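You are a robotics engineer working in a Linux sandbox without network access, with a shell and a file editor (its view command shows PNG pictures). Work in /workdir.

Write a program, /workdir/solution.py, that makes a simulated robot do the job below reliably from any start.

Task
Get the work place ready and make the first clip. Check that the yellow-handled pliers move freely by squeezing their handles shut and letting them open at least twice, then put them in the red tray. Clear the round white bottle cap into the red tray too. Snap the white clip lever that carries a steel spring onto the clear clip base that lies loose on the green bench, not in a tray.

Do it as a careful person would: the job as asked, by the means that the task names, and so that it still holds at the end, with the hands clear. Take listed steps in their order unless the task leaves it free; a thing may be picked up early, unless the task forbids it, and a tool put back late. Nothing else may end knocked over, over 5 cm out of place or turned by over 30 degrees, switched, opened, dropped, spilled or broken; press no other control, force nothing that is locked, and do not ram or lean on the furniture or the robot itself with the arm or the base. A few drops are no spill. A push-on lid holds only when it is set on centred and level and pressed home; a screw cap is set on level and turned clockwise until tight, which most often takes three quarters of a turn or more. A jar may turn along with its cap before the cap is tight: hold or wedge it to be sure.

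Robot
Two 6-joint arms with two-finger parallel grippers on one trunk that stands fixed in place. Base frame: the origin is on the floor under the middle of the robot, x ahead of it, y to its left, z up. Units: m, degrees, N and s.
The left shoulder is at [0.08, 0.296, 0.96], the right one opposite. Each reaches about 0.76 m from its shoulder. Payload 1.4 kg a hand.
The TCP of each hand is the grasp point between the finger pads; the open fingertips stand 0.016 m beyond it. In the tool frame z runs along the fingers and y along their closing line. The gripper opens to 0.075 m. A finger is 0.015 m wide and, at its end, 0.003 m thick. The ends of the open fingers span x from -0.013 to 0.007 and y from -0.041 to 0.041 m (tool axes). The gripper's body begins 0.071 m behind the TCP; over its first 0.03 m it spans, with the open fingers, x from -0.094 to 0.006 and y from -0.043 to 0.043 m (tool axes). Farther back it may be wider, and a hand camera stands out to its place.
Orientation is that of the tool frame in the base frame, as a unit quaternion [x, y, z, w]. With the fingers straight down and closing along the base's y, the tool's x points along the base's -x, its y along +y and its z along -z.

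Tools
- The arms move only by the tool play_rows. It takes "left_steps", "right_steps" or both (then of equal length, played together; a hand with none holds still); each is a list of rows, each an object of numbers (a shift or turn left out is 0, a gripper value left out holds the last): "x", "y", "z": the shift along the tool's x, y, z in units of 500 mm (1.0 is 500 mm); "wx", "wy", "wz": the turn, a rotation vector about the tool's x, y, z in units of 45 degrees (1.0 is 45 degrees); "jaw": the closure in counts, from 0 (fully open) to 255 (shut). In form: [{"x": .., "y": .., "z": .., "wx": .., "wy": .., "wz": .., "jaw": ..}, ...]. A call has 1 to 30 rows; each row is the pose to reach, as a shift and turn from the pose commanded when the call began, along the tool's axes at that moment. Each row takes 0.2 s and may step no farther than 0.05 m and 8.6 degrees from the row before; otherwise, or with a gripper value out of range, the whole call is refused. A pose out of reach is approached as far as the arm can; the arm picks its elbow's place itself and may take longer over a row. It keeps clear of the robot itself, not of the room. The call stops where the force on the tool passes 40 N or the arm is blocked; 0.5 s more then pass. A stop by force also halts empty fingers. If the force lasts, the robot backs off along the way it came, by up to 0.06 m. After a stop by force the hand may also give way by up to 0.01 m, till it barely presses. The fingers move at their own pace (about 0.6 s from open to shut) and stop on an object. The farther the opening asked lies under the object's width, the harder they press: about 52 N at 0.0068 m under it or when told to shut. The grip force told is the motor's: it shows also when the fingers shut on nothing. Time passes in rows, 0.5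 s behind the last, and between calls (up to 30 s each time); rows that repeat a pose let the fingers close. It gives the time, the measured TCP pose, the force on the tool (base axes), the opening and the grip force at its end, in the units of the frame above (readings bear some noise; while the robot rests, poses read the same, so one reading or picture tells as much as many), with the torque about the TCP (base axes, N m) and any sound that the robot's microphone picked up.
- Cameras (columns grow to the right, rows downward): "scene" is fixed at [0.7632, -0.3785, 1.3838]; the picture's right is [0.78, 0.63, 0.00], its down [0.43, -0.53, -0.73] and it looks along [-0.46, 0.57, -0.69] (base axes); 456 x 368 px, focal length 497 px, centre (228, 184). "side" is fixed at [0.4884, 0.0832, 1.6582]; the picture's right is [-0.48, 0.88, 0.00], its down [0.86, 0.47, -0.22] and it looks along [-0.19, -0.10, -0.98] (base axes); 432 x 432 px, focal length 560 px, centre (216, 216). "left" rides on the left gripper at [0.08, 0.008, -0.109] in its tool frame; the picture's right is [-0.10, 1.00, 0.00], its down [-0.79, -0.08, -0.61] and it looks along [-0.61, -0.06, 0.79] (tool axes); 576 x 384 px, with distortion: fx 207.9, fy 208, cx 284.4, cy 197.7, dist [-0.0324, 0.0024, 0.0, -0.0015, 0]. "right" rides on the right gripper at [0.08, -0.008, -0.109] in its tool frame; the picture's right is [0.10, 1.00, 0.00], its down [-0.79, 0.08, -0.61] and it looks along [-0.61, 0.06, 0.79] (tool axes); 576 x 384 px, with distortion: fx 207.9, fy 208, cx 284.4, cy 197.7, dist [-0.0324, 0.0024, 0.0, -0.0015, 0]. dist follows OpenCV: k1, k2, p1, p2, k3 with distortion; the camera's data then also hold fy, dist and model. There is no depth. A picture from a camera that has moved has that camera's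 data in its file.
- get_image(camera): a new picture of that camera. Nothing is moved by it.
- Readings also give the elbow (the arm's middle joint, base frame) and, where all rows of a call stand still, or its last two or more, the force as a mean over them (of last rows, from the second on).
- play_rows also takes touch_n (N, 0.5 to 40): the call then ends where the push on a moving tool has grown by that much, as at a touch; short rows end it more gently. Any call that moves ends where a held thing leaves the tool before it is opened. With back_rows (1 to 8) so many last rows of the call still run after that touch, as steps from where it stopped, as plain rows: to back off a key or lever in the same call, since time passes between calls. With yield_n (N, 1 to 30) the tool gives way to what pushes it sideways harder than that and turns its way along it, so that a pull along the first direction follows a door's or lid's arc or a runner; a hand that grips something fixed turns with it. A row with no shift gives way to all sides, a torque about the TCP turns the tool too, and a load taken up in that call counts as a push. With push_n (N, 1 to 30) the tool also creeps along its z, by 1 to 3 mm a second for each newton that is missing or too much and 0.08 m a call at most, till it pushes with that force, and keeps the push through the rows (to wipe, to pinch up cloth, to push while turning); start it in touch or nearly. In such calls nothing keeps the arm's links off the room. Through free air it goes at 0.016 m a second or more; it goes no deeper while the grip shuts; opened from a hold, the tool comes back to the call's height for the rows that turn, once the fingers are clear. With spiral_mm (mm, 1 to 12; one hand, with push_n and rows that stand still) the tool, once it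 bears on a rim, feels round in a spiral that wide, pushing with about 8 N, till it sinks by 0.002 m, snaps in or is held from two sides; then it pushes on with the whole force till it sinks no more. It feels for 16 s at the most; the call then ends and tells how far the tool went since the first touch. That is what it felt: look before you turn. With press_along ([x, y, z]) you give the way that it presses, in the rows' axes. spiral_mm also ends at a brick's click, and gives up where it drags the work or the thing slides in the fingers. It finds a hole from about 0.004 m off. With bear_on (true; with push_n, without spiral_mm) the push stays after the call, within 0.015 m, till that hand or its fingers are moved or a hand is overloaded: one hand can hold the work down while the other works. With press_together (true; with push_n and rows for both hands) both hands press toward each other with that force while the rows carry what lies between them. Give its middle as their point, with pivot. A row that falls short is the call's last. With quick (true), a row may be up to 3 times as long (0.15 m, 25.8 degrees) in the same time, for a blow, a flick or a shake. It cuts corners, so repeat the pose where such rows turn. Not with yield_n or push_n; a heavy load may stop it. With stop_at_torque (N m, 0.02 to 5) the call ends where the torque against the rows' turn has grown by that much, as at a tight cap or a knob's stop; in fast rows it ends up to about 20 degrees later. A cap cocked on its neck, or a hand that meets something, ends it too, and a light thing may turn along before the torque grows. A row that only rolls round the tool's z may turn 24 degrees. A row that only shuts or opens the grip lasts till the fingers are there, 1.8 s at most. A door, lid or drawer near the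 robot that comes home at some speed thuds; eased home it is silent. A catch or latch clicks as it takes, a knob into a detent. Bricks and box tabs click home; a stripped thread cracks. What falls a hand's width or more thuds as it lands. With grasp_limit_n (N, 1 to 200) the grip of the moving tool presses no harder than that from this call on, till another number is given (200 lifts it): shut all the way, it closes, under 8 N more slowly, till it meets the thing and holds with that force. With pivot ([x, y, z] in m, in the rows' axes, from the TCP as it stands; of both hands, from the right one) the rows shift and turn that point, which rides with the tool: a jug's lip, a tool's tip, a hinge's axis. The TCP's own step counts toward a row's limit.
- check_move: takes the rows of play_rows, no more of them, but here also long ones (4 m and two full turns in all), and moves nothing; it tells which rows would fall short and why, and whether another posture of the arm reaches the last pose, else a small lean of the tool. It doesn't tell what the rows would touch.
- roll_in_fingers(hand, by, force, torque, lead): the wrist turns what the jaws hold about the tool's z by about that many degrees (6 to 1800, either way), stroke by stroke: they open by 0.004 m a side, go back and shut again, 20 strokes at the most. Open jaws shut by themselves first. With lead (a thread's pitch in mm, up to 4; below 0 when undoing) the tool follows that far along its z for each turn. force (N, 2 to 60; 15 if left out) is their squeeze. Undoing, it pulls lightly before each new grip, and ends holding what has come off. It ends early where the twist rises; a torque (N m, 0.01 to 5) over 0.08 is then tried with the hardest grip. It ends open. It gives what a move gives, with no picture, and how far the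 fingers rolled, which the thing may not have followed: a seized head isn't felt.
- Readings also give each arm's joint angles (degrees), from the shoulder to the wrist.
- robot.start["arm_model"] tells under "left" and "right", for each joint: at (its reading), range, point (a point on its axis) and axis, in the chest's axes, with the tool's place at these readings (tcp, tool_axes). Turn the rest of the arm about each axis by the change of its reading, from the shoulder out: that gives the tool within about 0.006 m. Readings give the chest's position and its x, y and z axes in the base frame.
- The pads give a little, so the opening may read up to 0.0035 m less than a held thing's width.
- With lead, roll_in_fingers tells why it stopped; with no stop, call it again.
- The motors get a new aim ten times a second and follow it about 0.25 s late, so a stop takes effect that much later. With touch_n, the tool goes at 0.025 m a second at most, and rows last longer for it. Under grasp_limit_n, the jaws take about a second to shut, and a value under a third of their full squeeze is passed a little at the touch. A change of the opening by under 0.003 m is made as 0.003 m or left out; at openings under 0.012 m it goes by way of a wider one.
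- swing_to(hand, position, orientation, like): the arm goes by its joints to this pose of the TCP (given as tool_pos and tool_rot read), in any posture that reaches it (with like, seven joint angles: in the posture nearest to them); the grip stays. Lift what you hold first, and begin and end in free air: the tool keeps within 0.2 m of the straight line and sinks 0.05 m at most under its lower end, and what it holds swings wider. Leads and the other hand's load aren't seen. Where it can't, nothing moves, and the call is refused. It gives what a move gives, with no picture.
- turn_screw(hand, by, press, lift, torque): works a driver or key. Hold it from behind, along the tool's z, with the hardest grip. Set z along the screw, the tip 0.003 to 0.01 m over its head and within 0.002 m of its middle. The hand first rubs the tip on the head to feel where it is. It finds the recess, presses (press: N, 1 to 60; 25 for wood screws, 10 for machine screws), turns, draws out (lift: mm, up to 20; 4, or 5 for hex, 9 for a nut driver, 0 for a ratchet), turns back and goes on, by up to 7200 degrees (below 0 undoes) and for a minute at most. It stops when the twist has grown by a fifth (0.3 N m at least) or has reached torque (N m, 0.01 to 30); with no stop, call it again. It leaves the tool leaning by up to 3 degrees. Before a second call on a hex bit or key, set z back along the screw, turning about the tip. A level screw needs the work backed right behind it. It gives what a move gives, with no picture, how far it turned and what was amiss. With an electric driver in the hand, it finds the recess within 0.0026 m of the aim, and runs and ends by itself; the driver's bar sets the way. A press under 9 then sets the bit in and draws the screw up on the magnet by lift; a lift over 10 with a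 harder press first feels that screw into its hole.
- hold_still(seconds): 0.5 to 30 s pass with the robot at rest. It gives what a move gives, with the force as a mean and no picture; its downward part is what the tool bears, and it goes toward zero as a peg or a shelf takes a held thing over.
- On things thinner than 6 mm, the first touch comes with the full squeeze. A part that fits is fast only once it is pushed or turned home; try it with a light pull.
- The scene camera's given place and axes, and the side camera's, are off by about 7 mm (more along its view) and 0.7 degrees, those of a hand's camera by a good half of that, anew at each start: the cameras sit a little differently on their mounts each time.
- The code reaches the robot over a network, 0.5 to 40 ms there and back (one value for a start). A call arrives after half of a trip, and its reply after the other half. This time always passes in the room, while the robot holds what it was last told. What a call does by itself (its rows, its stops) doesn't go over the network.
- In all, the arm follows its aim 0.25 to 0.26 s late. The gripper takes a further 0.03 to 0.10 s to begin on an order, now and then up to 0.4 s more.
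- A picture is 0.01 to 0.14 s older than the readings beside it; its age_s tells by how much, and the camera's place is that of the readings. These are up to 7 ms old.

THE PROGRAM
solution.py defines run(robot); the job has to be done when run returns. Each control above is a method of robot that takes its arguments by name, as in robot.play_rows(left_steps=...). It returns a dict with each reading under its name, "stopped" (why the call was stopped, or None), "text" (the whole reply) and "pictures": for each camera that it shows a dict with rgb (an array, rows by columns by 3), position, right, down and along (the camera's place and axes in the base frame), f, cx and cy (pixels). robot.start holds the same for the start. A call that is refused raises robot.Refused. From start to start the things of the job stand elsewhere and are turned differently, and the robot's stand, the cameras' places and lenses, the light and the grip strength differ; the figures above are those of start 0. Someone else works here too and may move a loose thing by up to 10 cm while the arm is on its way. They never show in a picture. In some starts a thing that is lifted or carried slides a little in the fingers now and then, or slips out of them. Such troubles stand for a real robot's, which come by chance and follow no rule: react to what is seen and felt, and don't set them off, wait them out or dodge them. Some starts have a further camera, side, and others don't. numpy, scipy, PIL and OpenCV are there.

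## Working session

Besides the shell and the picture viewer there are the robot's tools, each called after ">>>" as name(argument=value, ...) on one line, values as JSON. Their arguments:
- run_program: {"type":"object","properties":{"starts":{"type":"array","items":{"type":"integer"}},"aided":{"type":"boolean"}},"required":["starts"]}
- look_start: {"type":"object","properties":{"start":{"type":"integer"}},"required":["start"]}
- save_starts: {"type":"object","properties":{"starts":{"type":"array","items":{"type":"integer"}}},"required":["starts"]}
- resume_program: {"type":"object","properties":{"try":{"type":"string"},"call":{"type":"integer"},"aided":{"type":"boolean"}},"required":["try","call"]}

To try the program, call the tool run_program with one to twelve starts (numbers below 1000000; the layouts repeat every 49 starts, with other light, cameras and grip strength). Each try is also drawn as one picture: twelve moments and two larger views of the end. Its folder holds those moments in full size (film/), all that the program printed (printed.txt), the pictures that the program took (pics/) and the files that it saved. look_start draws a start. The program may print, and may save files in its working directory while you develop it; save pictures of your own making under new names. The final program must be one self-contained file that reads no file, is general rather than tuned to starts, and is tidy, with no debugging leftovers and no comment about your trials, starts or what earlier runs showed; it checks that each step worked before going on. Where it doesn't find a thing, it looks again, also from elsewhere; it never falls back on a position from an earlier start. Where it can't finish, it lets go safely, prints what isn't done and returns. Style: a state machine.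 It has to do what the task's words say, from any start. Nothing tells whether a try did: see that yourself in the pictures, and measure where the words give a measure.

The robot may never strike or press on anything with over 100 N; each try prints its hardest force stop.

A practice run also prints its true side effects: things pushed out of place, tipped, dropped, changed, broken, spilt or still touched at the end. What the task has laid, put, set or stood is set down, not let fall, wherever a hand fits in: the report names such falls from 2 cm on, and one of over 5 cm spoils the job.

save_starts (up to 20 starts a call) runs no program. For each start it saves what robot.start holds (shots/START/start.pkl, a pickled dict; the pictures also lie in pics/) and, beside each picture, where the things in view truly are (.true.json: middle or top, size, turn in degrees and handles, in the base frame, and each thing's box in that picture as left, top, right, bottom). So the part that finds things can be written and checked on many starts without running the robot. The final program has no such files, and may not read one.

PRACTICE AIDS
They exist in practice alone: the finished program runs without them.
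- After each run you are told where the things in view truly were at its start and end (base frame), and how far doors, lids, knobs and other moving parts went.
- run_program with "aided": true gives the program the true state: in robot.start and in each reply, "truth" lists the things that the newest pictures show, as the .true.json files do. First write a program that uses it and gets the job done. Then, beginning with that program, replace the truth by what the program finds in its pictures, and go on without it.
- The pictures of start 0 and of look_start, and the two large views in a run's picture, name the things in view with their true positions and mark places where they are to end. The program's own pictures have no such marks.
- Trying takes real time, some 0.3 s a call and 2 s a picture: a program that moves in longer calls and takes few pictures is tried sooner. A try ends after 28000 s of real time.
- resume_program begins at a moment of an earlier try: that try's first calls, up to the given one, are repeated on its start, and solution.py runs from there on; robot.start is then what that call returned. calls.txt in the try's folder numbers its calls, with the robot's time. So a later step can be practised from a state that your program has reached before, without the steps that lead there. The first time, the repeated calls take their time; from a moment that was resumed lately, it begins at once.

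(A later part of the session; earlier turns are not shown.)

```bash
cd /workdir; cat src/e_arm.py src/f_room.py
```

```text
# ---------------------------------------------------------------- moving an arm

JOINT_RANGE = np.array([[-120, -80, 16, -87.5, -88, -118], [120, 118, 170, 87.5, 88, 118]])
FRICTION_LAG = np.array([0.25, 0.75, 0.45, 0.28, 0.35, 0.3])
STIFFNESS = np.radians([80, 80, 80, 10, 10, 10])
SHOULDER, FINE_JOINTS = 1, [1, 3, 4]
FINGERTIP = np.array([0.0, 0.0, TIP_Z])


class Setback(Exception):
    """A step did not work as planned."""


def hand_at(tip, facing, lean=0.0, bank=0.0):
    """Tool pose with its fingertips at `tip` and its camera toward `facing`, leant that way and banked aside."""
    rot = turn(z=facing) @ turn(y=lean) @ turn(x=180 + bank)
    return Pose(np.asarray(tip) - rot @ FINGERTIP, rot)


def lowest_corner(tool, gap):
    corners = [(x * MM, side * (gap / 2 + 3 * MM), z * MM) for x, z in ((6, 17), (-5.9, 14.5)) for side in (1, -1)]
    return tool(corners)[:, 2].min()


def between(start, end, share):
    return Pose(start.pos + share * (end.pos - start.pos), turn(*share * turn_of(end.rot @ start.rot.T)) @ start.rot)


def apart(one, other):
    """Distance (m) and turn (degrees) between two poses."""
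    return np.linalg.norm(one.pos - other.pos), np.linalg.norm(turn_of(one.rot @ other.rot.T))


class Arm:
    """Moves one arm to true poses, allowing for its joints' errors and friction.

    `load` is the kind of thing in the fingers and `held` the pose of its shape in the tool's axes."""

    def __init__(self, hand, robot, estimate):
        self.hand, self.robot, self.estimate = hand, robot, estimate
        self.load, self.held, self.heard = None, None, ""
        self.read(robot.start)
        self.command = self.joints

    def read(self, reply):
        self.joints = inverse(self.hand, read_pose(reply, self.hand))
        self.gap = reply[self.hand + "_finger_gap"]
        self.force = np.array(reply[self.hand + "_ft_force"])
        self.heard += " ".join(line for line in reply["text"].splitlines() if line.startswith("heard"))

    @property
    def tool(self):
        return self.estimate.tool(self.hand, self.joints)

    def play(self, path, gap=None, **options):
        """Run through joint commands, one to a row."""
        for first in range(0, len(path), 30):
            part, origin, rows = path[first:first + 30], forward(self.hand, self.command).inv(), []
            for joints in part:
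                step = origin @ forward(self.hand, joints)
                values = map(float, [*step.pos / 0.5, *turn_of(step.rot) / 45])
                rows.append(dict(zip(("x", "y", "z", "wx", "wy", "wz"), values)))
                if gap is not None:
                    rows[-1]["jaw"] = int(round(255 * np.clip(1 - gap / FULL_GAP, 0, 1)))
            reply = self.robot.play_rows(**{self.hand + "_steps": rows}, **options)
            self.read(reply)
            trouble = reply["stopped"] or ("out of reach" in reply["text"] and "a pose was out of reach")
            self.command = self.joints if trouble else part[-1]
            if self.load and self.gap < 0.006:
                trouble = f"the {self.load.name} slipped out of the fingers"
                self.load = None
            if trouble:
                raise Setback(f"{self.hand} arm: {trouble}")

    def follow(self, waypoints, pace=0.04, force=0.0, **options):
        """Pass through joint readings, each joint commanded ahead by its friction, bearing down with a force."""
        path, reached, command, lead = [], self.joints, self.command, self.lead_for(force, FINGERTIP)
        for joints in waypoints:
            goal = np.clip(joints + lead + FRICTION_LAG * np.tanh((joints - reached) / 0.1), *JOINT_RANGE)
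            probes = [forward(self.hand, command + (goal - command) * share) for share in np.linspace(0, 1, 9)]
            count = int(8 * np.max(np.array([apart(a, b) for a, b in zip(probes, probes[1:])]) / [pace, 7.5])) + 1
            path += [command + (goal - command) * (row + 1) / count for row in range(count)]
            reached, command = joints, goal
        self.play(path, **options)

    def line(self, start, end, spacing=0.02):
        count = int(np.max(np.array(apart(start, end)) / [spacing, 7])) + 1
        return [self.estimate.joints_for(self.hand, between(start, end, (row + 1) / count)) for row in range(count)]

    def glide(self, tool, spacing=0.02, **options):
        self.follow(self.line(self.tool, tool, spacing), **options)

    def slopes(self, point):
        """How far (m) a point of the tool moves for one degree of each joint."""
        here = self.tool(point)
        return np.array([self.estimate.tool(self.hand, self.joints + step)(point) - here
                         for step in 0.01 * np.eye(6)]) / 0.01

    def nudge(self, shift, point=FINGERTIP):
        """Move a point of the tool a little, in one row and by the joints that do it most exactly."""
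        slopes = self.slopes(point)[FINE_JOINTS]
        steps = np.linalg.solve(slopes.T, shift)
        way = np.sign(steps) * (np.abs(steps) * np.linalg.norm(slopes, axis=1) > 0.12 * MM)
        slack = 0.55 * FRICTION_LAG[FINE_JOINTS] - way * (self.command - self.joints)[FINE_JOINTS]
        command = self.command.copy()
        command[FINE_JOINTS] += way * (np.abs(steps) + np.maximum(slack, 0))
        self.play([command])

    def settle(self, place, within, tries=12):
        """Nudge the fingertips till they are within (sideways, upward) of a place."""
        for _ in range(tries):
            miss = place - self.tool(FINGERTIP)
            if np.hypot(*miss[:2]) < within[0] and abs(miss[2]) < within[1]:
                return
            self.nudge(0.7 * miss * min(1.0, 0.008 / np.linalg.norm(miss)))

    def dip(self, depth):
        """Lower the hand (below 0: raise it) by the shoulder alone, which leaves the soft wrist as it is."""
        step = -depth / self.slopes(FINGERTIP)[SHOULDER, 2]
        command = self.command.copy()
        command[SHOULDER] = self.joints[SHOULDER] + step + np.sign(step) * FRICTION_LAG[SHOULDER]
        self.play([command])

    def lead_for(self, force, point):
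        """How far each joint has to be commanded ahead for a point of the tool to bear down with a force (N)."""
        return np.degrees(self.slopes(point)) @ (-force * UP) / STIFFNESS

    def press(self, force, point=FINGERTIP):
        goal = self.joints + self.lead_for(force, point)
        self.play([self.command + (goal - self.command) * share for share in (0.35, 0.7, 1.0)])

    def lower_onto(self, height, beyond=0.014):
        """Sink till something holds the hand up; the fingertips are expected to stop near this height."""
        start = self.tool
        for aim in np.arange(height - 0.003, height - beyond - 0.001, -0.002):
            self.follow(self.line(self.tool, start.raised(aim - start(FINGERTIP)[2]), 0.004), pace=0.008)
            if self.tool(FINGERTIP)[2] - aim > 0.003 and self.force[2] > 3.5:
                return True
        return False

    def grip(self, gap, rows=2, **options):
        self.play([self.command] * rows, gap=gap, **options)
        return self.gap

# ---------------------------------------------------------------- free space and the choice of grasps

CELL, GRID_CORNER, GRID_SIZE = 0.005, np.array([0.1, -0.45, BENCH_Z]), (150, 190, 29)
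PLENTY, EASY, FEASIBLE = 12.0, 4.0, -1.0
FAR = 0.04
TOPS = ((is_bench, 0.0), (is_yellow, 0.019), (is_red, 0.029), (is_light_blue, 0.103))


def hand_wires():
    """Edges of one finger with the jaws shut, and of the gripper's body and its camera, in the tool's axes."""
    sections = [(16, -5, 3), (0, -19, 7), (-14, -30, 9), (-32, -45, 19), (-50, -65, 22)]
    finger = [patch for (z0, x0, y0), (z1, x1, y1) in zip(sections, sections[1:])
              for patch in walls(1, box(x0, 6, 0, y0), z0, box(x1, 6, 0, y1), z1)]
    body = prism(1, 1, box(-94, 6, -50, 50), -110, -71) + prism(1, 1, box(60, 100, -30, 30), -130, -92)
    return wire(Shape(finger).loops(Pose()), 6 * MM), wire(Shape(body).loops(Pose()), 12 * MM)


FINGER_WIRE, BODY_WIRE = hand_wires()


@lru_cache(maxsize=32)
def hand_points(gap):
    finger = FINGER_WIRE + [0, gap / 2, 0]
    return np.vstack([finger, finger * [1, -1, 1], BODY_WIRE])


def nearest(tree, points):
    return min(tree.query(points, distance_upper_bound=FAR)[0].min(), FAR)


def with_content(mask):
    """The pixels of trays and baskets, and of what lies in them."""
    count, labels, stats, _ = cv2.connectedComponentsWithStats(cv2.dilate(np.uint8(mask), np.ones((3, 3), np.uint8)))
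    filled = np.zeros(mask.shape, np.uint8)
    for label in 1 + np.flatnonzero(stats[1:count, cv2.CC_STAT_AREA] > 200):
        cv2.fillConvexPoly(filled, cv2.convexHull(cv2.findNonZero(np.uint8(labels == label))), 1)
    return filled > 0


class Room:
    """What stands on the bench: space is solid until the bench, or a vessel of known height, has been seen below it."""

    def __init__(self, estimate, views):
        self.estimate = estimate
        self.points = np.float32(GRID_CORNER + CELL * np.moveaxis(np.indices(GRID_SIZE), 0, -1))
        free = np.logical_or.reduce([self.seen_through(view) for view in views])
        free[..., 0] |= self.under_things()
        labels, _ = ndimage.label(ndimage.binary_opening(free[..., 0], iterations=2))
        bench = labels == 1 + np.argmax(np.bincount(labels.ravel(), minlength=2)[1:])
        taken = ndimage.binary_opening(np.maximum.accumulate(bench, axis=0) & ~free[..., 0], np.ones((3, 3)))
        self.elbow_room = CELL * ndimage.distance_transform_edt(ndimage.binary_fill_holes(bench) & ~taken)
        overhang = CELL * ndimage.distance_transform_edt(~taken)[..., None]
        labels, _ = ndimage.label(~free & (overhang <= 0.012 + 0.3 * (self.points[..., 2] - BENCH_Z)))
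        self.solid = cKDTree(self.points[np.isin(labels, labels[..., 0]) & (labels > 0)])

    def seen_through(self, view):
        rgb, view.pose = cv2.GaussianBlur(view.rgb, (0, 0), 1.0), self.estimate.camera(view)
        free, below = np.zeros(GRID_SIZE, bool), np.zeros(rgb.shape[:2], bool)
        for colour, top in TOPS:
            below |= with_content(colour(rgb)) if top else colour(rgb)
            mask = np.uint8(ndimage.binary_erosion(below & (view.hidden == 0), np.ones((3, 3))))
            for level in range(int(np.ceil(top / CELL)), GRID_SIZE[2]):
                free[..., level] = view.sample(mask, self.points[:, :, level]) > 0
        return free

    def under_things(self):
        covered = np.zeros(GRID_SIZE[:2], np.uint8)
        for kind in self.estimate.things():
            cells = self.cells(self.estimate.place(kind)(kind.outline))[:, ::-1]
            cv2.fillConvexPoly(covered, cv2.convexHull(np.ascontiguousarray(cells)), 1)
        return ndimage.binary_dilation(covered, iterations=2)

    @staticmethod
    def cells(points):
        return np.clip(np.round((points - GRID_CORNER)[:, :2] / CELL), 0, np.array(GRID_SIZE[:2]) - 1).astype(np.int32)

    def clearance(self, points, spared):
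        """Distance of points from the known things, but for those spared, and from all else on the bench."""
        things = [nearest(kind.edges, self.estimate.place(kind).inv()(points))
                  for kind in self.estimate.things() if kind not in spared]
        return min(things, default=FAR), nearest(self.solid, points)

    def room_round(self, kind, pose):
        """How far a thing at this pose would lie from all else, and from the bench's edge."""
        points = pose(kind.edges.data[::4])
        return min(self.elbow_room[tuple(self.cells(points).T)].min(), self.clearance(points, [kind])[0])

    def spots(self, kind):
        """Poses on the bare bench at which a thing could lie with room round it."""
        here = self.estimate.place(kind)(kind.mark) if self.estimate.knows(kind) else np.array([*WORK_CENTRE, 0])
        for centre in self.points[::5, ::5, 0][self.elbow_room[::5, ::5] > 0.04]:
            if np.hypot(*(centre[:2] - WORK_CENTRE)) < 0.25:
                for yaw in range(0, 360, 30):
                    pose = on_bench(centre - turn(z=yaw) @ kind.mark, yaw)
                    if self.room_round(kind, pose) > 0.028:
                        yield np.hypot(*(centre - here)[:2]), pose


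class Grasp:
    """The tool's pose in the frame of a thing, with the fingers' opening, the grip's force and the widths that it may
    find, the fingertips' rise over what they would touch, and the offset from which they come (all lengths in mm)."""

    def __init__(self, tool, opening, force=0, widths=(0, 0), rise=0.5, approach=(0, 0, 15), cost=0, least_elbow=38):
        self.tool, self.force, self.cost, self.least_elbow = tool, force, cost, least_elbow
        self.opening, self.widths, self.rise = opening * MM, np.array(widths) * MM, rise * MM
        self.approach, self.letting_go = np.array(approach) * MM, (opening - 4) * MM


def grasps(along, facings, leans, banks, opening, force, widths=(0, 0), rise=0.5, top=0.0):
    """Grasps at a place along a thing's axis, with the fingertips just over the bench or, if shut, over its top."""
    found = []
    for facing, lean, bank in product(facings, leans, banks):
        tool = hand_at((along * MM, 0, 0), facing, lean, bank)
        found.append(Grasp(tool.raised((top + rise) * MM - lowest_corner(tool, opening * MM)), opening, force, widths,
                           rise, cost=0.06 * abs(lean - 8) + (0.3 if opening else 0.04) * abs(bank)))
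    return found


LEANS = (-28, -20, -10, 0, 10, 20, 30, 38)
CARRYING = {PLIERS: grasps(-2, (0, 180), LEANS, (0, 8, -8), 28, 40, (13, 20)),
            CAP: grasps(0, range(0, 360, 20), (-15, 0, 12, 24, 36), (0,), 38, 10, (22, 31), rise=2.5),
            BASE: grasps(-4, (0, 180), LEANS, (0, 8, -8), 26, 12, (10, 16)),
            LEVER: grasps(-3, (0, 180), LEANS, (0,), 28, 15, (13, 20))}
SLIDING = {kind: grasps(along, range(0, 360, 30), (0, 20), (-45, -25, 0, 25, 45), 0, 3, rise=1.0, top=top)
           for kind, along, top in ((CAP, 0, 11), (BASE, 6, 1.6), (LEVER, 4, 3), (PLIERS, 0, 8))}
SQUEEZING = grasps(45, (0, 180), LEANS, (0,), 75, 45, (35, 56), rise=1.0)

Option = namedtuple("Option", "ease hand grasp goal", defaults=(None, None, None))


def free_choice(choices):
    return [Option(PLENTY - grasp.cost, hand, grasp) for hand in HANDS for grasp in choices]


def easiest(options):
    return sorted((option for option in options if option.hand), key=lambda option: -option.ease)[:10]


class Planner:
    """Chooses hand, grasp and goal by their ease: the least of what the joints and the surroundings have to spare."""

    def __init__(self, estimate, room):
        self.estimate, self.room = estimate, room

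    def ease(self, kind, option, pose, gap, to_beat):
        grasp, tool = option.grasp, pose @ option.grasp.tool
        ease = min(joint_room(self.estimate.joints_for(option.hand, tool), grasp.least_elbow), PLENTY)
        if ease - grasp.cost > to_beat:
            points = tool(hand_points(gap))
            things, others = self.room.clearance(np.vstack([points, points + pose.rot @ grasp.approach]), [kind])
            ease = min(ease, 3 * things / MM - 4, others / MM - 6, (tool(BODY_WIRE)[:, 2].min() - BENCH_Z) / MM - 8)
        return ease - grasp.cost

    def best_at(self, kind, pose, options):
        """The easiest of these options for a thing that lies at this pose."""
        best = Option(FEASIBLE)
        for option in sorted(options, key=lambda option: -option.ease):
            if option.ease <= best.ease:
                break
            ease = min(option.ease, self.ease(kind, option, pose, option.grasp.opening, best.ease))
            if ease > best.ease:
                best = option._replace(ease=ease)
        return best

    def carrying(self, kind, goals, options):
        """These options, each with its easiest goal among pairs of ease and pose."""
        goals, found = sorted(goals, key=lambda goal: -goal[0]), []
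        for option in options:
            best = Option(FEASIBLE)
            for bound, goal in goals:
                if min(bound, option.ease) <= best.ease:
                    break
                ease = min(bound, option.ease, self.ease(kind, option, goal, option.grasp.letting_go, best.ease))
                if ease > best.ease:
                    best = option._replace(ease=ease, goal=goal)
            found += [best] * bool(best.hand)
        return found

    def easiest_here(self, kind, choices):
        place = self.estimate.place(kind)
        return easiest([self.best_at(kind, place, [option]) for option in free_choice(choices)])

    def relay(self, kind, options):
        """The easiest way to carry a thing to a spot on the bench at which one of these options is easy."""
        picks, options = self.easiest_here(kind, CARRYING[kind]), easiest(options)
        spots = self.room.spots(kind) if picks else []
        goals = [(self.best_at(kind, spot, options).ease - 12 * way, spot) for way, spot in spots]
        return (easiest(self.carrying(kind, goals, picks)) + [Option(FEASIBLE)])[0]

    def slide(self, kind):
        """The easiest way to draw a thing straight along the bench to where it can be gripped."""
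        place, best = self.estimate.place(kind), Option(FEASIBLE)
        touches, picks = self.easiest_here(kind, SLIDING[kind]), free_choice(CARRYING[kind])
        gap = min(self.room.room_round(kind, place), 0.008) - 1 * MM
        for way in range(0, 360, 20):
            poses = (place.moved(length * turn(z=way)[:, 0]) for length in np.arange(0.01, 0.11, 0.01))
            path = list(takewhile(lambda pose: self.room.room_round(kind, pose) > gap, poses))
            if len(path) > 3 and touches:
                there = self.best_at(kind, path[-1], picks).ease
                for touch in touches:
                    ease = min([there, touch.ease] + [self.ease(kind, touch, pose, 0, best.ease) for pose in path[::-2]])
                    if ease > best.ease:
                        best = touch._replace(ease=ease, goal=path[-1])
        return best

    def pliers_goals(self):
        """Poses in the tray that leave a pocket beside the nose, best with the handles away from the other things."""
        goals, stowed = [], STOWED[PLIERS]
        for end, side, (aside, yaw, ease) in product((0, 180), (1, -1), ((12, 11, PLENTY), (9, 7, 6.0))):
            place = self.estimate.place(TRAY) @ Pose(rot=turn(z=end)) @ Pose((0, -side * aside * MM, 0), turn(z=side * yaw))
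            things, _ = self.room.clearance(place(PLIERS.edges.data), [PLIERS, TRAY])
            goals.append((ease - 0.15 * (FAR - things) / MM, place @ stowed.rest))
        return goals

    def cap_goals(self):
        """Poses on the tray's floor that are open from above."""
        tray, goals = self.estimate.place(TRAY), []
        column = np.vstack([face(1, arc(0, 0, 14.15), z)[0][1] for z in range(5, 45, 4)])
        for x in np.linspace(-24, 24, 9) * MM:
            room, y = max((self.room.clearance(tray(column + (x, y, 0)), [CAP])[0], y) for y in np.arange(-18, 19) * MM)
            place = tray((x, y, 0))
            goals += [(3 * room / MM - 4, on_bench(place, yaw) @ STOWED[CAP].rest) for yaw in range(0, 360, 20)]
        return goals
```

```bash
cd /workdir; cat src/g_clip.py; cat dev/rec.py dev/replay.py dev/load.py
```

```text
# ---------------------------------------------------------------- setting the lever on the base

SEATED = Pose((-2.8 * MM, 0, 4.0 * MM))
NOTCHES = np.array([-1.3 * MM, 0, 0])
ON_POSTS, HOVER = 3.9 * MM, 1.4 * MM
BEHIND = np.array([-24, 0, 11])
HELD_LEVER = lever_shape(shaded=True)

LEVER_GRASP, = grasps(-7.0, [0], [18], [0], 28, 35, (13, 19), rise=1.3)
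SEAT_GRASP = Grasp(SEATED @ LEVER.rest.inv() @ LEVER_GRASP.tool, 28, approach=BEHIND, least_elbow=56)


class Odds:
    """Where the lever has to land, as sight measures it, for the posts to enter; each miss lowers the odds there."""

    LIKELIEST = np.array([-0.4, 0.0]) * MM

    def __init__(self):
        self.grid = self.LIKELIEST + 0.1 * MM * np.moveaxis(np.mgrid[-30:31, -20:21], 0, -1)
        self.odds = self.bell(self.LIKELIEST, (0.6, 0.35)) + 0.02 * self.bell(self.LIKELIEST, (1.3, 0.8))

    def bell(self, middle, spread):
        return np.exp(-0.5 * np.square((self.grid - middle) / MM / spread).sum(-1))

    def aim(self):
        return self.grid.reshape(-1, 2)[np.argmax(ndimage.gaussian_filter(self.odds, 4))]

    def missed_at(self, landing):
        self.odds *= 1 - 0.55 * self.bell(landing, (0.4, 0.28))


class Seating:
    """Brings the held lever's two notches down over the base's two posts and presses it home.

    The notches leave half a millimetre of play and the loose base gives way to any push from the side, so the lever is
    lined up by sight just over the posts and dipped; where it lands on them, it is lifted and lined up anew."""

    def __init__(self, arm, eyes):
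        self.arm, self.eyes, self.estimate, self.odds = arm, eyes, eyes.estimate, Odds()

    @property
    def notches(self):
        return self.arm.held(NOTCHES)

    def offset(self):
        """Where the lever's notches are from their seat, in the base's axes."""
        return (self.estimate.place(BASE) @ SEATED).inv()(self.arm.tool(self.notches)) - NOTCHES

    def tool_for(self, offset):
        return self.estimate.place(BASE) @ Pose(np.array(offset) * MM) @ SEATED @ self.arm.held.inv()

    def see_lever(self, view):
        """Measure where the lever sits between the fingers, whose pads set its turn."""
        own, fingers, guess = view.from_pose(self.estimate.lens(view)), fingers_at(Pose(), view.gap), self.arm.held
        match = Match(own, fingers + [(HELD_LEVER, guess)], margin=8, window=own.pixels(guess(HELD_LEVER.points)))
        shift = match.locate(lambda x, y: fingers + [(HELD_LEVER, guess.moved((x, y, 0)))])
        if match.quality < 0.6:
            raise Setback("the lever does not sit in the fingers as it should")
        self.arm.held = guess.moved(shift)

    def base_end_from(self, place):
        """How far the base's round end, which shows beyond the lever, is from a place; None if it does not show."""
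        match = Match(self.eyes.view(self.arm.hand), BASE.parts(place), margin=10)
        shift = match.locate(lambda x, y: BASE.parts(place.moved((x, y, 0))))
        return shift if match.quality > 0.6 else None

    def see_base_end(self):
        place = self.estimate.place(BASE)
        shift = self.base_end_from(place)
        if shift is None:
            self.estimate.forget(BASE)
            raise Setback("the base is not where it was")
        self.estimate.expect(BASE, place.moved(shift), 0.003)

    def stand_behind(self):
        """From behind the base both parts show whole, which gives the turn between them."""
        arm = self.arm
        arm.glide(arm.tool.raised(max(0.0, BEHIND[2] * MM - self.offset()[2])), spacing=0.004)
        for _ in range(3):
            arm.glide(self.tool_for(BEHIND))
            view = self.eyes.view(arm.hand)
            self.see_lever(view)
            self.estimate.expect(BASE, self.estimate.place(BASE), 0.008)
            if not self.eyes.track(view, BASE):
                self.estimate.forget(BASE)
                raise Setback("the base is not where it was")
            distance, angle = apart(arm.tool, self.tool_for(BEHIND))
            if distance < 0.006 and angle < 2:
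                break
        arm.glide(self.tool_for((0, 0, 9)), spacing=0.005)

    def line_up(self, aim, height, within):
        """Hover so that a dip would bring the notches to the aim at the height of the posts' tops."""
        slope = self.arm.slopes(self.notches)[SHOULDER] @ self.estimate.place(BASE).rot
        for patience in np.linspace(1, 2, 12):
            self.see_base_end()
            offset = self.offset()
            miss = aim - (offset + slope / slope[2] * (ON_POSTS - offset[2]))[:2]
            rise = ON_POSTS + height - offset[2]
            if np.hypot(*miss) < within * patience and abs(rise) < 0.7 * height:
                return
            shift = np.r_[miss, 0] + slope / slope[2] * rise * (abs(rise) > 0.4 * height)
            self.arm.nudge(0.7 * self.estimate.place(BASE).rot @ shift, self.notches)

    def rests_on_posts(self):
        self.estimate.take_height(self.arm.hand, lambda: self.offset()[2:] - ON_POSTS, 0.3 * MM)

    def feel_posts(self):
        """Rest the lever's plate on the posts, to learn their height exactly."""
        self.line_up(np.array([-3.5 * MM, 0]), 0.003, 0.001)
        for _ in range(8):
            before = self.offset()[2]
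            self.arm.dip(0.004)
            if before - self.offset()[2] < 0.0006 and before < ON_POSTS + 0.004:
                self.rests_on_posts()
                return self.lift()
        raise Setback("the base's posts were not felt")

    def lift(self):
        for _ in range(5):
            rise = ON_POSTS + HOVER - self.offset()[2]
            if rise < 0.3 * HOVER:
                return
            self.arm.dip(-rise)

    def dips_in(self):
        """One try to get the posts into the notches."""
        self.line_up(self.odds.aim(), HOVER, 0.33 * MM)
        for _ in range(2):
            self.arm.dip(0.004)
        if self.offset()[2] < ON_POSTS - 1.3 * MM:
            return True
        self.rests_on_posts()
        self.see_base_end()
        self.odds.missed_at(self.offset()[:2])
        self.lift()
        return False

    def press_home(self):
        self.arm.heard = ""
        for force in (5, 9, 13, 16, 19, 22, 26):
            if "snap" not in self.arm.heard:
                self.arm.press(force, self.notches)
        self.arm.press(1, self.notches)
        return "snap" in self.arm.heard

    def base_comes_along(self):
        """A light pull shows whether the parts have joined."""
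        self.arm.glide(self.arm.tool.raised(0.009), spacing=0.003)
        shift = self.base_end_from(self.arm.tool @ self.arm.held @ SEATED.inv())
        return shift is not None and np.linalg.norm(shift) < 3 * MM

    def run(self):
        """Returns whether the snap was heard."""
        for attempt in range(10):
            self.stand_behind()
            if attempt == 0:
                self.feel_posts()
            if any(self.dips_in() for _ in range(3)):
                return self.press_home()
        raise Setback("the posts did not enter the lever's notches")

import pickle, time
np.set_printoptions(precision=2,suppress=True,linewidth=200)
class Rec:
    """records all calls"""
    def __init__(s,robot):
        s.r=robot; s.start=robot.start; s.Refused=robot.Refused; s.n=0; s.t0=time.time(); s.f=open('log.pkl','wb'); pickle.dump(('start',{},robot.start),s.f); s.truth={}; s.note(robot.start)
    def note(s,r):
        for t in r.get('truth',[]): s.truth[t['name']]=t
    def __getattr__(s,n):
        def f(**k):
            if time.time()-s.t0>globals().get('WALL',2700): raise RuntimeError('wall limit')
            try: r=getattr(s.r,n)(**k)
            except s.Refused as e:
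                s.n+=1; pickle.dump((n,k,{'refused':str(e)}),s.f); raise
            s.n+=1; pickle.dump((n,k,r),s.f); s.note(r)
            snd=[l for l in r.get('text','').split('\n') if 'sound' in l.lower() or 'microph' in l.lower() or 'out of reach' in l]
            if r.get('stopped') or snd: print('   [call %d]'%s.n,r.get('stopped'),[l[:150] for l in snd])
            return r
        return f
    def save(s): s.f.close()
    def tp(s,n):
        t=s.truth[{'tray':'red reject tray','pliers':'long-nose pliers','cap':'white bottle cap','base':'clear clip base','lever':'sprung white clip lever'}[n]]
        return np.array(t['centre'])*1000,t['yaw'],t['tilt']
# usage: exec this, then job=replay(run,stop) ; the logged replies are fed in order
exec(open('/workdir/dev/load.py').read())
def read_log(run):
    f=open(glob.glob(f'/workdir/runs/{run}/log.pkl')[0],'rb'); L=[]
    while True:
        try: x=pickle.load(f)
        except (EOFError,pickle.UnpicklingError): return L
        if isinstance(x,list): return x
        L.append(x)
class Stop(Exception): pass
class Fake:
    class Refused(Exception): pass
    def __init__(s,run,stop):
        s.L=read_log(run); s.start=s.L[0][2]; s.i=0; s.stop=stop; s.extra=0
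    def __getattr__(s,n):
        def f(**k):
            s.i+=1
            if s.i>s.stop or s.i>=len(s.L): s.i-=1; raise Stop('end')
            if s.L[s.i][0]!=n and n=='play_rows':
                s.i-=1; s.extra+=1
                if s.extra>40: raise Stop('diverged')
                return [l for l in s.L[:s.i+1] if l[0]!='get_image'][-1][2]
            while s.L[s.i][0]!=n:
                for a in s.job.arms.values(): a.read(s.L[s.i][2])
                s.i+=1
            s.extra=0
            if n=='get_image' and k!=s.L[s.i][1]: raise Stop('other camera')
            if 'refused' in s.L[s.i][2]: raise s.Refused(s.L[s.i][2]['refused'])
            return s.L[s.i][2]
        return f
def replay(run,stop=10**6,hook=None,only=None):
    global FK
    FK=Fake(run,stop)
    if only: Job.STATES={k:v for k,v in Job.STATES.items() if k in only}
    FK.job=job=Job(FK)
    if hook: hook(job)
    try: job.run()
    except Stop as e: print('stopped:',e,FK.i)
    return job
def verbose(lo,hi):
    old=Sighting.__init__
    def new(s,view,kind,guess):
        old(s,view,kind,guess)
        if lo<=FK.i<=hi: print('  [%d] fit %s like %.2f shown %.2f size %.0f moved %s %.0f'%(FK.i,kind.name,s.likeness,s.shown,s.size,((s.pose.pos-guess.pos)*1000).round(1),wrap(s.pose.yaw-guess.yaw)))
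    Sighting.__init__=new
    ot=Estimate.take_sighting
    def ts(E,s):
        r=s.measure_of(E.camera(s.view),E.place(s.kind))-s.measure; ok=ot(E,s)
        if lo<=FK.i<=hi: print('  [%d]   take %s res %.1f %.1f %.1f %.1f%% %s'%(FK.i,s.kind.name,r[0],r[1],wrap(r[2]) if s.kind.period else 0,r[3]*100,'' if ok else 'REJ'))
        return ok
    Estimate.take_sighting=ts
    tr=Eyes.track
    def t(e,view,kind):
        r=tr(e,view,kind)
        if lo<=FK.i<=hi and e.estimate.knows(kind) and not r: print('  [%d] track %s failed; shows %.2f doubt %.1f'%(FK.i,kind.name,kind.share_shown(view,e.estimate.place(kind)),1000*e.estimate.doubt(view,kind)))
        return r
    Eyes.track=t
def overlay(view,parts,K=3,margin=25,size=None):
    uv=np.vstack([view.pixels(p(s.points)) for s,p in parts]); lo=np.maximum(uv.min(0)-margin,0).astype(int); hi=np.minimum(uv.max(0)+margin,view.rgb.shape[1::-1]).astype(int)
    if size: K=min(size[0]/(hi-lo)[0],size[1]/(hi-lo)[1])
    im=cv2.resize(np.uint8(view.rgb[lo[1]:hi[1],lo[0]:hi[0],::-1]),None,fx=K,fy=K,interpolation=cv2.INTER_CUBIC)
    lab=np.zeros(im.shape[:2],np.uint8); n=0
    for s,p in parts:
        for m,c in zip(s.materials,s.loops(p)): cv2.fillPoly(lab,[np.round(((view.pixels(c)-lo+.5)*K-.5)*16).astype(np.int32)],m and m+n,cv2.LINE_8,4)
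        n+=5
    e=(lab!=np.roll(lab,1,0))|(lab!=np.roll(lab,1,1)); im[e]=(255,0,255)
    if size: im=cv2.copyMakeBorder(im,0,900,0,900,0)[:size[1],:size[0]]
    return im
def collect(calls,names=None):
    out=[]; old=Sighting.__init__
    def new(s,view,kind,guess):
        old(s,view,kind,guess)
        if FK.i in calls and (names is None or kind.name in names): s.call=FK.i; s.cam=view.pose; out.append(s)
    Sighting.__init__=new
    return out
def draw(S,size=(500,330),N=3):
    ims=[]
    for s in S:
        im=overlay(s.view.from_pose(s.cam),s.kind.parts(s.pose),size=size); cv2.putText(im,'%d %s %.2f'%(s.call,s.kind.name,s.likeness),(3,16),0,.55,(0,255,255),2); ims.append(im)
    sheet(ims,N)
def pics(run,calls,size=(400,267)):
    L=Fake(run,0).L; ims=[]
    for i in calls:
        im=cv2.resize(np.uint8(L[i][2]['pictures'][L[i][1]['camera']]['rgb'][...,::-1]),size,interpolation=cv2.INTER_AREA); cv2.putText(im,'%s:%d'%(run[-2:],i),(3,16),0,.55,(0,255,255),2); ims.append(im)
    return ims
def piccalls(run,lo,hi): return [i for i,l in enumerate(Fake(run,0).L) if l[0]=='get_image' and lo<=i<=hi]
def moves(run,names=('long-nose pliers','white bottle cap','clear clip base','sprung white clip lever','red reject tray')):
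    last={}
    for i,(n,k,r) in enumerate(Fake(run,0).L):
        for t in r.get('truth',[]):
            if t['name'] in names:
                p=np.array(t['centre'])*1000; o=last.get(t['name'])
                if o is not None and (np.linalg.norm(p-o[1])>4 or abs(wrap(t['yaw']-o[2]))>8): print('  %s moved between %d and %d: %s yaw %d tilt %d'%(t['name'],o[0],i,(p-o[1]).round(),wrap(t['yaw']-o[2]),t['tilt']))
                last[t['name']]=(i,p,t['yaw'])
def roommap(job,K=3):
    R=job.room; H=np.zeros(GRID_SIZE[:2]); d=R.solid.data; c=R.cells(d); np.maximum.at(H,tuple(c.T),d[:,2]-BENCH_Z+.005)
    im=cv2.applyColorMap(np.uint8(np.clip(H/.145*255,0,255)),cv2.COLORMAP_JET); im[H==0]=(60,60,60); im[(H==0)&(R.elbow_room>0)]=(200,200,200)
    im=cv2.resize(im,None,fx=K,fy=K,interpolation=cv2.INTER_NEAREST)
    px=lambda p:(((p-GRID_CORNER)[...,:2]/CELL+.5)*K)[...,::-1].round().astype(np.int32)
    for k in job.estimate.things():
        for c in k.shape.loops(job.estimate.place(k)@k.rest): cv2.polylines(im,[np.ascontiguousarray(px(c))],True,(0,0,0))
    return im,px
def with_down_look(after=None):
    lift=Seating.lift
    def l(s):
        s.see_base_end()
        if after: after(s)
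        lift(s)
    Seating.lift=l
def truth():
    T={}
    for l in FK.L[max(0,FK.i-30):FK.i+1]:
        for t in l[2].get('truth',[]): T[t['name']]=t
    return T
import pickle,sys,time,json,glob,os
for f in sorted(glob.glob('/workdir/'+os.environ.get('SRC','src')+'/[a-z]_*.py')): exec(compile(open(f).read(),f,'exec'))
np.set_printoptions(precision=2,suppress=True,linewidth=200)
TN={'tray':'red reject tray','pliers':'long-nose pliers','cap':'white bottle cap','base':'clear clip base','lever':'sprung white clip lever'}
def true_poses(things):
    T={t['name']:t for t in things}; P={}
    for k,n in TN.items():
        if n in T: P[k]=on_bench(T[n]['centre'],T[n]['yaw'])
    if 'reject tray' in T and 'tray' not in P: P['tray']=on_bench(T['reject tray']['top'],T['reject tray']['yaw'])
    if 'pliers handle' in T and 'pliers' in P: P['pliers']=on_bench(T['pliers handle']['pivot'],T['long-nose pliers']['yaw']-3)
    return P
def shot_things(i,cams=('scene','side','left','right')):
    return sum([json.load(open(f'/workdir/shots/{i}/pics/000_{c}.true.json'))['things'] for c in cams],[])
def shot(i): return pickle.load(open(f'/workdir/shots/{i}/start.pkl','rb'))
def plot(series,title='',size=(420,300)):
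    im=np.full((size[1],size[0],3),255,np.uint8); A=np.concatenate([np.ravel(s) for s in series]); lo,hi=A.min(),A.max()
    for s,c in zip(series,[(0,0,0),(255,0,0),(0,0,255),(0,160,0),(200,0,200)]):
        P=np.c_[np.linspace(8,size[0]-8,len(s)),size[1]-8-(np.array(s)-lo)/(hi-lo+1e-9)*(size[1]-30)].round().astype(np.int32)
        cv2.polylines(im,[P],False,c,1,cv2.LINE_AA); [cv2.circle(im,tuple(p),2,c,-1) for p in P]
    cv2.putText(im,'%s [%.2f..%.2f]'%(title,lo,hi),(3,14),0,.45,(0,0,0),1); return im
def sheet(ims,N=3,name='a'):
    while len(ims)%N: ims.append(ims[0]*0)
    cv2.imwrite(f'/workdir/dev/{name}.png',np.vstack([np.hstack(ims[i:i+N]) for i in range(0,len(ims),N)]))
```

```bash
cd /workdir; for s in 4 8 16; do echo "=== $s"; grep -v "lined aim\|press \|lowered" runs/038_start$s/dbg.txt | cut -c1-170 | head -70; done
```

```text
=== 4
[16] survey 14s ['tray [-5. -5.] 0', 'pliers [-4. -4.] -3', 'cap [-3. -4.] 0', 'base [-3. -5.] -1', 'lever [-1. -4.] -1']
[16] choose pliers left ease 11.9 face 0 lean 10 bank 0
[43] reached pliers miss [-0.09 -0.06 -0.15] q [-38.  41.  98.  32.   6.  28.]
[55] confirmed pliers [-8. -4.] -4 true z,tilt 755.0 0
[55] choose pliers right ease 11.0 face 0 lean 20 bank 0 goal [ 496. -123.] 155
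[88] reached pliers miss [ 0.04 -0.43  0.36] q [ 46.  52.  76.  36. -16. -58.]
[91] took pliers gap 16.0 held [ 3.48  0.   18.87]
[106] set down pliers
[109] confirmed pliers [-8. -6.] -2 true z,tilt 771.0 16
[109] choose cap right ease 7.6 face -100 lean 36 bank 0 goal [ 526. -104.] -40
[132] reached cap miss  q [30. 62. 60. 28. 29. 41.]
[135] took cap gap 28.0 held [ 4.38  0.   21.53]
[148] set down cap
[151] confirmed cap [-11.  -6.] 0 true z,tilt 759.0 0
[151] choose lever left ease 11.4 face 0 lean 18 bank 0
[151] relay 1.1s base right ease -0.3 face 180 lean 38 bank -6 goal [450. 100.] 60
[151] slide 0.4s base left ease 9.7 face 0 lean -0 bank 45 goal [539.  33.] 54
[171] reached base miss [-0.12 -0.6   0.24] q [-30.  64.  72.  -1.  -3. -94.]
[179] confirmed base [-7. -5.] 1 true z,tilt 753.0 0
[179] relay 1.1s base right ease -0.9 face 180 lean 38 bank -6 goal [450. 100.] 60
[179] slide 0.4s base left ease 9.7 face 0 lean -0 bank 45 goal [534.  -1.] 56
[197] reached base miss [ 0.53 -0.09 -0.32] q [-30.  65.  71.  -0.  -2. -93.]
[205] confirmed base [-8. -6.] 1 true z,tilt 753.0 0
Setback in snapping the lever onto the base: the base cannot be reached
[205] choose lever left ease 11.4 face 0 lean 18 bank 0
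[205] relay 0.0s base none
[205] slide 0.4s base left ease 9.7 face 0 lean -0 bank 45 goal [534.  -1.] 63
[219] reached base miss [ 0.31 -0.21  0.37] q [-32.  65.  70.  -0.   5. -87.]
[227] confirmed base [-8. -6.] 1 true z,tilt 753.0 0
[227] relay 0.0s base none
[227] slide 0.3s base left ease 9.7 face 0 lean -0 bank 45 goal [534.  -1.] 68
[249] reached base miss [-0.16 -0.3  -0.22] q [-33.  66.  68.   1.   8. -82.]
[257] confirmed base [-7. -5.] -1 true z,tilt 753.0 0
Setback in snapping the lever onto the base: the base cannot be reached
[257] choose lever left ease 11.4 face 0 lean 18 bank 0
[257] relay 0.0s base none
[257] slide 0.4s base left ease 9.7 face 0 lean -0 bank 45 goal [535.  -0.] 66
[273] reached base miss [-0.33 -0.   -0.35] q [-32.  66.  68.   2.   8. -83.]
[281] confirmed base [-8. -5.] 1 true z,tilt 753.0 0
[281] relay 0.0s base none
[281] slide 0.4s base left ease 9.7 face 0 lean -0 bank 45 goal [536.  -1.] 68
[303] reached base miss [ 0.39  0.42 -0.29] q [-33.  67.  67.   2.   9. -83.]
[311] confirmed base [-49. -17.] -10 true z,tilt 753.0 0
Setback in snapping the lever onto the base: the base cannot be reached
[311] choose lever left ease 11.4 face 0 lean 18 bank 0
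[311] relay 1.0s base right ease 7.8 face 180 lean 38 bank -6 goal [450. 100.] 60
Setback in snapping the lever onto the base: the place of the base has changed
[322] found base [-11.  -5.] -1 True
[322] choose lever left ease 11.4 face 0 lean 18 bank 0
[322] relay 0.0s base none
[322] slide 0.4s base left ease 9.7 face 0 lean -0 bank 45 goal [530.   1.] 67
[342] reached base miss [-0.13  0.18 -0.14] q [-33.  66.  68.   2.   8. -82.]
[350] confirmed base [-12.  -6.] 1 true z,tilt 753.0 0
[350] relay 0.0s base none
[350] slide 0.4s base left ease 9.7 face 0 lean -0 bank 45 goal [531.  -2.] 70
[373] reached base miss [-0.54 -0.06  0.2 ] q [-33.  67.  66.   2.  11. -80.]
[381] confirmed base [-51. -18.] -13 true z,tilt 753.0 0
Setback in snapping the lever onto the base: the base cannot be reached
[381] choose lever left ease 11.4 face 0 lean 18 bank 0
[381] relay 1.0s base right ease 6.6 face 180 lean 38 bank -6 goal [425.  75.] 60
Setback in snapping the lever onto the base: the place of the base has changed
[394] found base [-15.  -4.] -0 True
[394] choose lever left ease 11.4 face 0 lean 18 bank 0
[394] relay 0.0s base none
[394] slide 0.3s base left ease 9.7 face 180 lean -0 bank -45 goal [531.  37.] 78
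[422] reached base miss [-0.4  -0.85 -0.13] q [-26.  63.  74.  -1.  12. 100.]
[430] confirmed base [-13.  -5.] 1 true z,tilt 753.0 0
[430] relay 0.0s base none
[430] slide 0.4s base left ease 9.7 face -30 lean -0 bank 45 goal [533. -32.] 80
[448] reached base miss [ 0.52 -0.54  0.32] q [-28.  63.  74.  -1.  -8. -98.]
=== 8
[16] survey 13s ['tray [ 4. -5.] 0', 'pliers [ 2. -6.] -2', 'cap [ 4. -5.] 0', 'base [ 4. -4.] -0', 'lever [ 2. -3.] -0']
[16] choose pliers left ease 11.9 face 0 lean 10 bank 0
[31] reached pliers miss [-0.31  0.15 -0.29] q [-41.  41.  97.  36.   9.  58.]
[43] confirmed pliers [-1. -5.] -3 true z,tilt 755.0 0
[43] choose pliers right ease 11.3 face 0 lean 20 bank 0 goal [ 488. -190.] -99
[61] reached pliers miss [0.36 0.07 0.35] q [ 46.  51.  80.  31.  -8. -27.]
[64] took pliers gap 16.1 held [ 3.72  0.   18.76]
[76] set down pliers
[79] confirmed pliers [ 2. -6.] -3 true z,tilt 772.0 16
[79] choose cap right ease 10.3 face 160 lean 36 bank 0 goal [ 521. -174.] 40
[93] reached cap miss  q [ 30.  58.  69.  27. -25. -46.]
[96] took cap gap 27.6 held [ 3.35  0.   21.7 ]
[109] set down cap
[112] confirmed cap [ 1. -3.] 0 true z,tilt 759.0 0
[112] choose lever left ease 10.5 face 0 lean 18 bank 0
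[112] relay 1.8s base left ease 1.1 face 0 lean 38 bank 0 goal [450.  75.] -120
[112] slide 0.6s base left ease 10.5 face -60 lean -0 bank 25 goal [470.  99.] 155
[142] reached base miss [-0.05  0.1  -0.25] q [-38.  62.  64.  34.  18. -51.]
[150] confirmed base [-0. -1.] -0 true z,tilt 753.0 0
[150] relay 0.0s base none
[150] slide 0.6s base right ease 10.5 face 150 lean -0 bank -25 goal [470. 103.] 161
[179] reached base miss [-0.14  0.16 -0.58] q [39. 60. 68. 26.  2. 89.]
[187] confirmed base [ 3. -3.] 0 true z,tilt 753.0 0
Setback in snapping the lever onto the base: the base cannot be reached
[187] choose lever left ease 10.3 face 0 lean 18 bank 0
[187] relay 1.8s base left ease -0.8 face 0 lean 38 bank 0 goal [450.  75.] -120
[187] slide 0.7s base left ease 10.5 face -60 lean -0 bank 25 goal [476.  96.] 146
[206] reached base miss [ 0.31  0.28 -0.34] q [-37.  60.  68.  30.  14. -61.]
[214] confirmed base [ 3. -1.] -1 true z,tilt 753.0 0
[214] relay 0.0s base none
[214] slide 0.8s base left ease 10.5 face -60 lean -0 bank 25 goal [477.  97.] 144
[231] reached base miss [-0.47 -0.25  0.02] q [-37.  59.  69.  29.  14. -62.]
[239] confirmed base [ 2. -1.] -0 true z,tilt 753.0 0
Setback in snapping the lever onto the base: the base cannot be reached
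[239] choose lever left ease 10.2 face 0 lean 18 bank 0
[239] relay 0.0s base none
[239] slide 0.5s base left ease 10.5 face -60 lean -0 bank 25 goal [477.  97.] 145
[254] reached base miss [ 0.35  0.08 -0.44] q [-37.  59.  69.  29.  14. -62.]
[262] confirmed base [ 2. -2.] -0 true z,tilt 753.0 0
[262] relay 0.0s base none
[262] slide 0.5s base left ease 10.5 face -60 lean -0 bank 25 goal [479.  97.] 145
[285] reached base miss [ 0.24  0.1  -0.31] q [-37.  59.  69.  28.  14. -62.]
[293] confirmed base [ 2. -2.] -1 true z,tilt 753.0 0
Setback in snapping the lever onto the base: the base cannot be reached
[293] choose lever left ease 10.0 face 0 lean 18 bank 0
[293] relay 0.0s base none
[293] slide 0.3s base right ease 10.5 face 150 lean -0 bank -25 goal [478. 101.] 156
[332] reached base miss [-0.29 -0.25 -0.57] q [39. 62. 64. 29. -0. 86.]
[340] confirmed base [ 4. -3.] -0 true z,tilt 753.0 0
[340] relay 0.0s base none
[340] slide 0.3s base right ease 10.5 face 150 lean -0 bank -25 goal [480. 102.] 161
[363] reached base miss [-0.17  0.3  -0.05] q [39. 62. 64. 29.  2. 90.]
[371] confirmed base [ 3. -1.] 0 true z,tilt 753.0 0
Setback in snapping the lever onto the base: the base cannot be reached
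[371] choose lever left ease 10.0 face 0 lean 18 bank 0
[371] relay 0.0s base none
[371] slide 0.9s base right ease 9.6 face 150 lean -0 bank -45 goal [481. 106.] 168
[390] reached base miss [-0.26 -0.31 -0.25] q [ 36.  54.  94. -11.   9.  97.]
[398] confirmed base [ 3. -1.] -0 true z,tilt 753.0 0
[398] relay 0.0s base none
[398] slide 1.1s base right ease 9.5 face -30 lean -0 bank 45 goal [482. 104.] 157
[428] reached base miss [ 0.58 -0.13 -0.12] q [ 29.  56.  91. -11.   7. -86.]
Setback in snapping the lever onto the base: the place of the base has changed
[443] found base [ 2. -1.] -0 True
[443] choose lever left ease 10.2 face 0 lean 18 bank 0
[443] relay 0.0s base none
[443] slide 0.6s base right ease 10.5 face 0 lean -0 bank 25 goal [480.  93.] 116
[473] reached base miss [-0.22 -0.05 -0.52] q [ 30.  61.  66.  28.  -1. -96.]
[481] confirmed base [-62.  21.] 19 true z,tilt 753.0 0
[481] relay 1.7s base left ease 11.2 face 0 lean 20 bank 0 goal [425.  50.] 60
=== 16
[16] survey 12s ['tray [-8. -2.] 0', 'pliers [-7. -1.] -3', 'cap [-6. -1.] 0', 'base [-5. -2.] -1', 'lever [-5. -1.] -0']
[16] choose pliers left ease 11.9 face 0 lean 10 bank 0
[52] reached pliers miss [-0.67  0.32 -0.45] q [-38.  58.  65.  46.  -2.  -8.]
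[64] confirmed pliers [-8.  2.] -3 true z,tilt 755.0 0
[64] choose pliers right ease 8.6 face 180 lean 20 bank -8 goal [ 656. -189.] 26
[84] reached pliers miss [ 0.6   0.09 -0.13] q [ 30.  55.  71.  48.  22. 107.]
[87] took pliers gap 16.4 held [-0.44  0.   21.92]
[105] set down pliers
[108] confirmed pliers [-3.  2.] -3 true z,tilt 772.0 16
[108] relay 2.2s cap right ease 1.0 face 160 lean 24 bank 0 goal [525. -75.] 0
[108] slide 0.4s cap right ease 11.3 face 180 lean 20 bank 0 goal [459. -20.] 0
[108] choose cap right ease 1.2 face -120 lean 36 bank 0 goal [ 638. -166.] 0
[125] reached cap miss  q [20. 48. 89. 11. 23. 36.]
[128] took cap gap 27.8 held [ 4.61  0.   21.61]
[143] set down cap
[146] confirmed cap [-7. -2.] 0 true z,tilt 759.0 0
[146] choose lever left ease 11.4 face 0 lean 18 bank 0
[146] relay 0.0s base none
[146] slide 0.8s base left ease 10.3 face 180 lean 20 bank 23 goal [495.  67.] -73
[176] reached base miss [-0.58  0.51  0.05] q [-28.  61.  65.  22.   4. -43.]
Setback in snapping the lever onto the base: the place of the base has changed
[187] found base [-2.  4.] -150 True
[187] choose lever left ease 11.4 face 0 lean 18 bank 0
[187] relay 1.2s base left ease 10.2 face 0 lean 38 bank 0 goal [450. 100.] -120
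Setback in snapping the lever onto the base: the place of the base has changed
[192] found base [-2.  5.] -149 True
[192] choose lever left ease 11.4 face 0 lean 18 bank 0
[192] relay 1.7s base left ease 10.2 face 0 lean 38 bank 0 goal [450. 100.] -120
Setback in snapping the lever onto the base: the place of the base has changed
[199] found base [1. 3.] -1 True
[199] choose lever left ease 11.4 face 0 lean 18 bank 0
[199] relay 0.0s base none
[199] slide 1.0s base left ease 10.3 face 180 lean 20 bank 23 goal [488.  69.] -77
Setback in snapping the lever onto the base: the place of the base has changed
[204] found base [-1.  2.] 27 True
[204] choose lever left ease 11.4 face 0 lean 18 bank 0
[204] relay 1.4s base left ease 10.2 face 180 lean 38 bank 0 goal [450. 100.] 60
Setback in snapping the lever onto the base: the place of the base has changed
[211] found base [4. 2.] -1 True
[211] choose lever left ease 11.4 face 0 lean 18 bank 0
[211] relay 0.0s base none
[211] slide 0.9s base left ease 10.3 face 180 lean 20 bank 23 goal [491.  68.] -77
Setback in snapping the lever onto the base: the place of the base has changed
[218] found base [5. 4.] -1 True
[218] choose lever left ease 11.4 face 0 lean 18 bank 0
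[218] relay 0.0s base none
[218] slide 0.7s base left ease 10.3 face 180 lean 20 bank 23 goal [492.  70.] -77
Setback in snapping the lever onto the base: the place of the base has changed
Not done: snapping the lever onto the base
```

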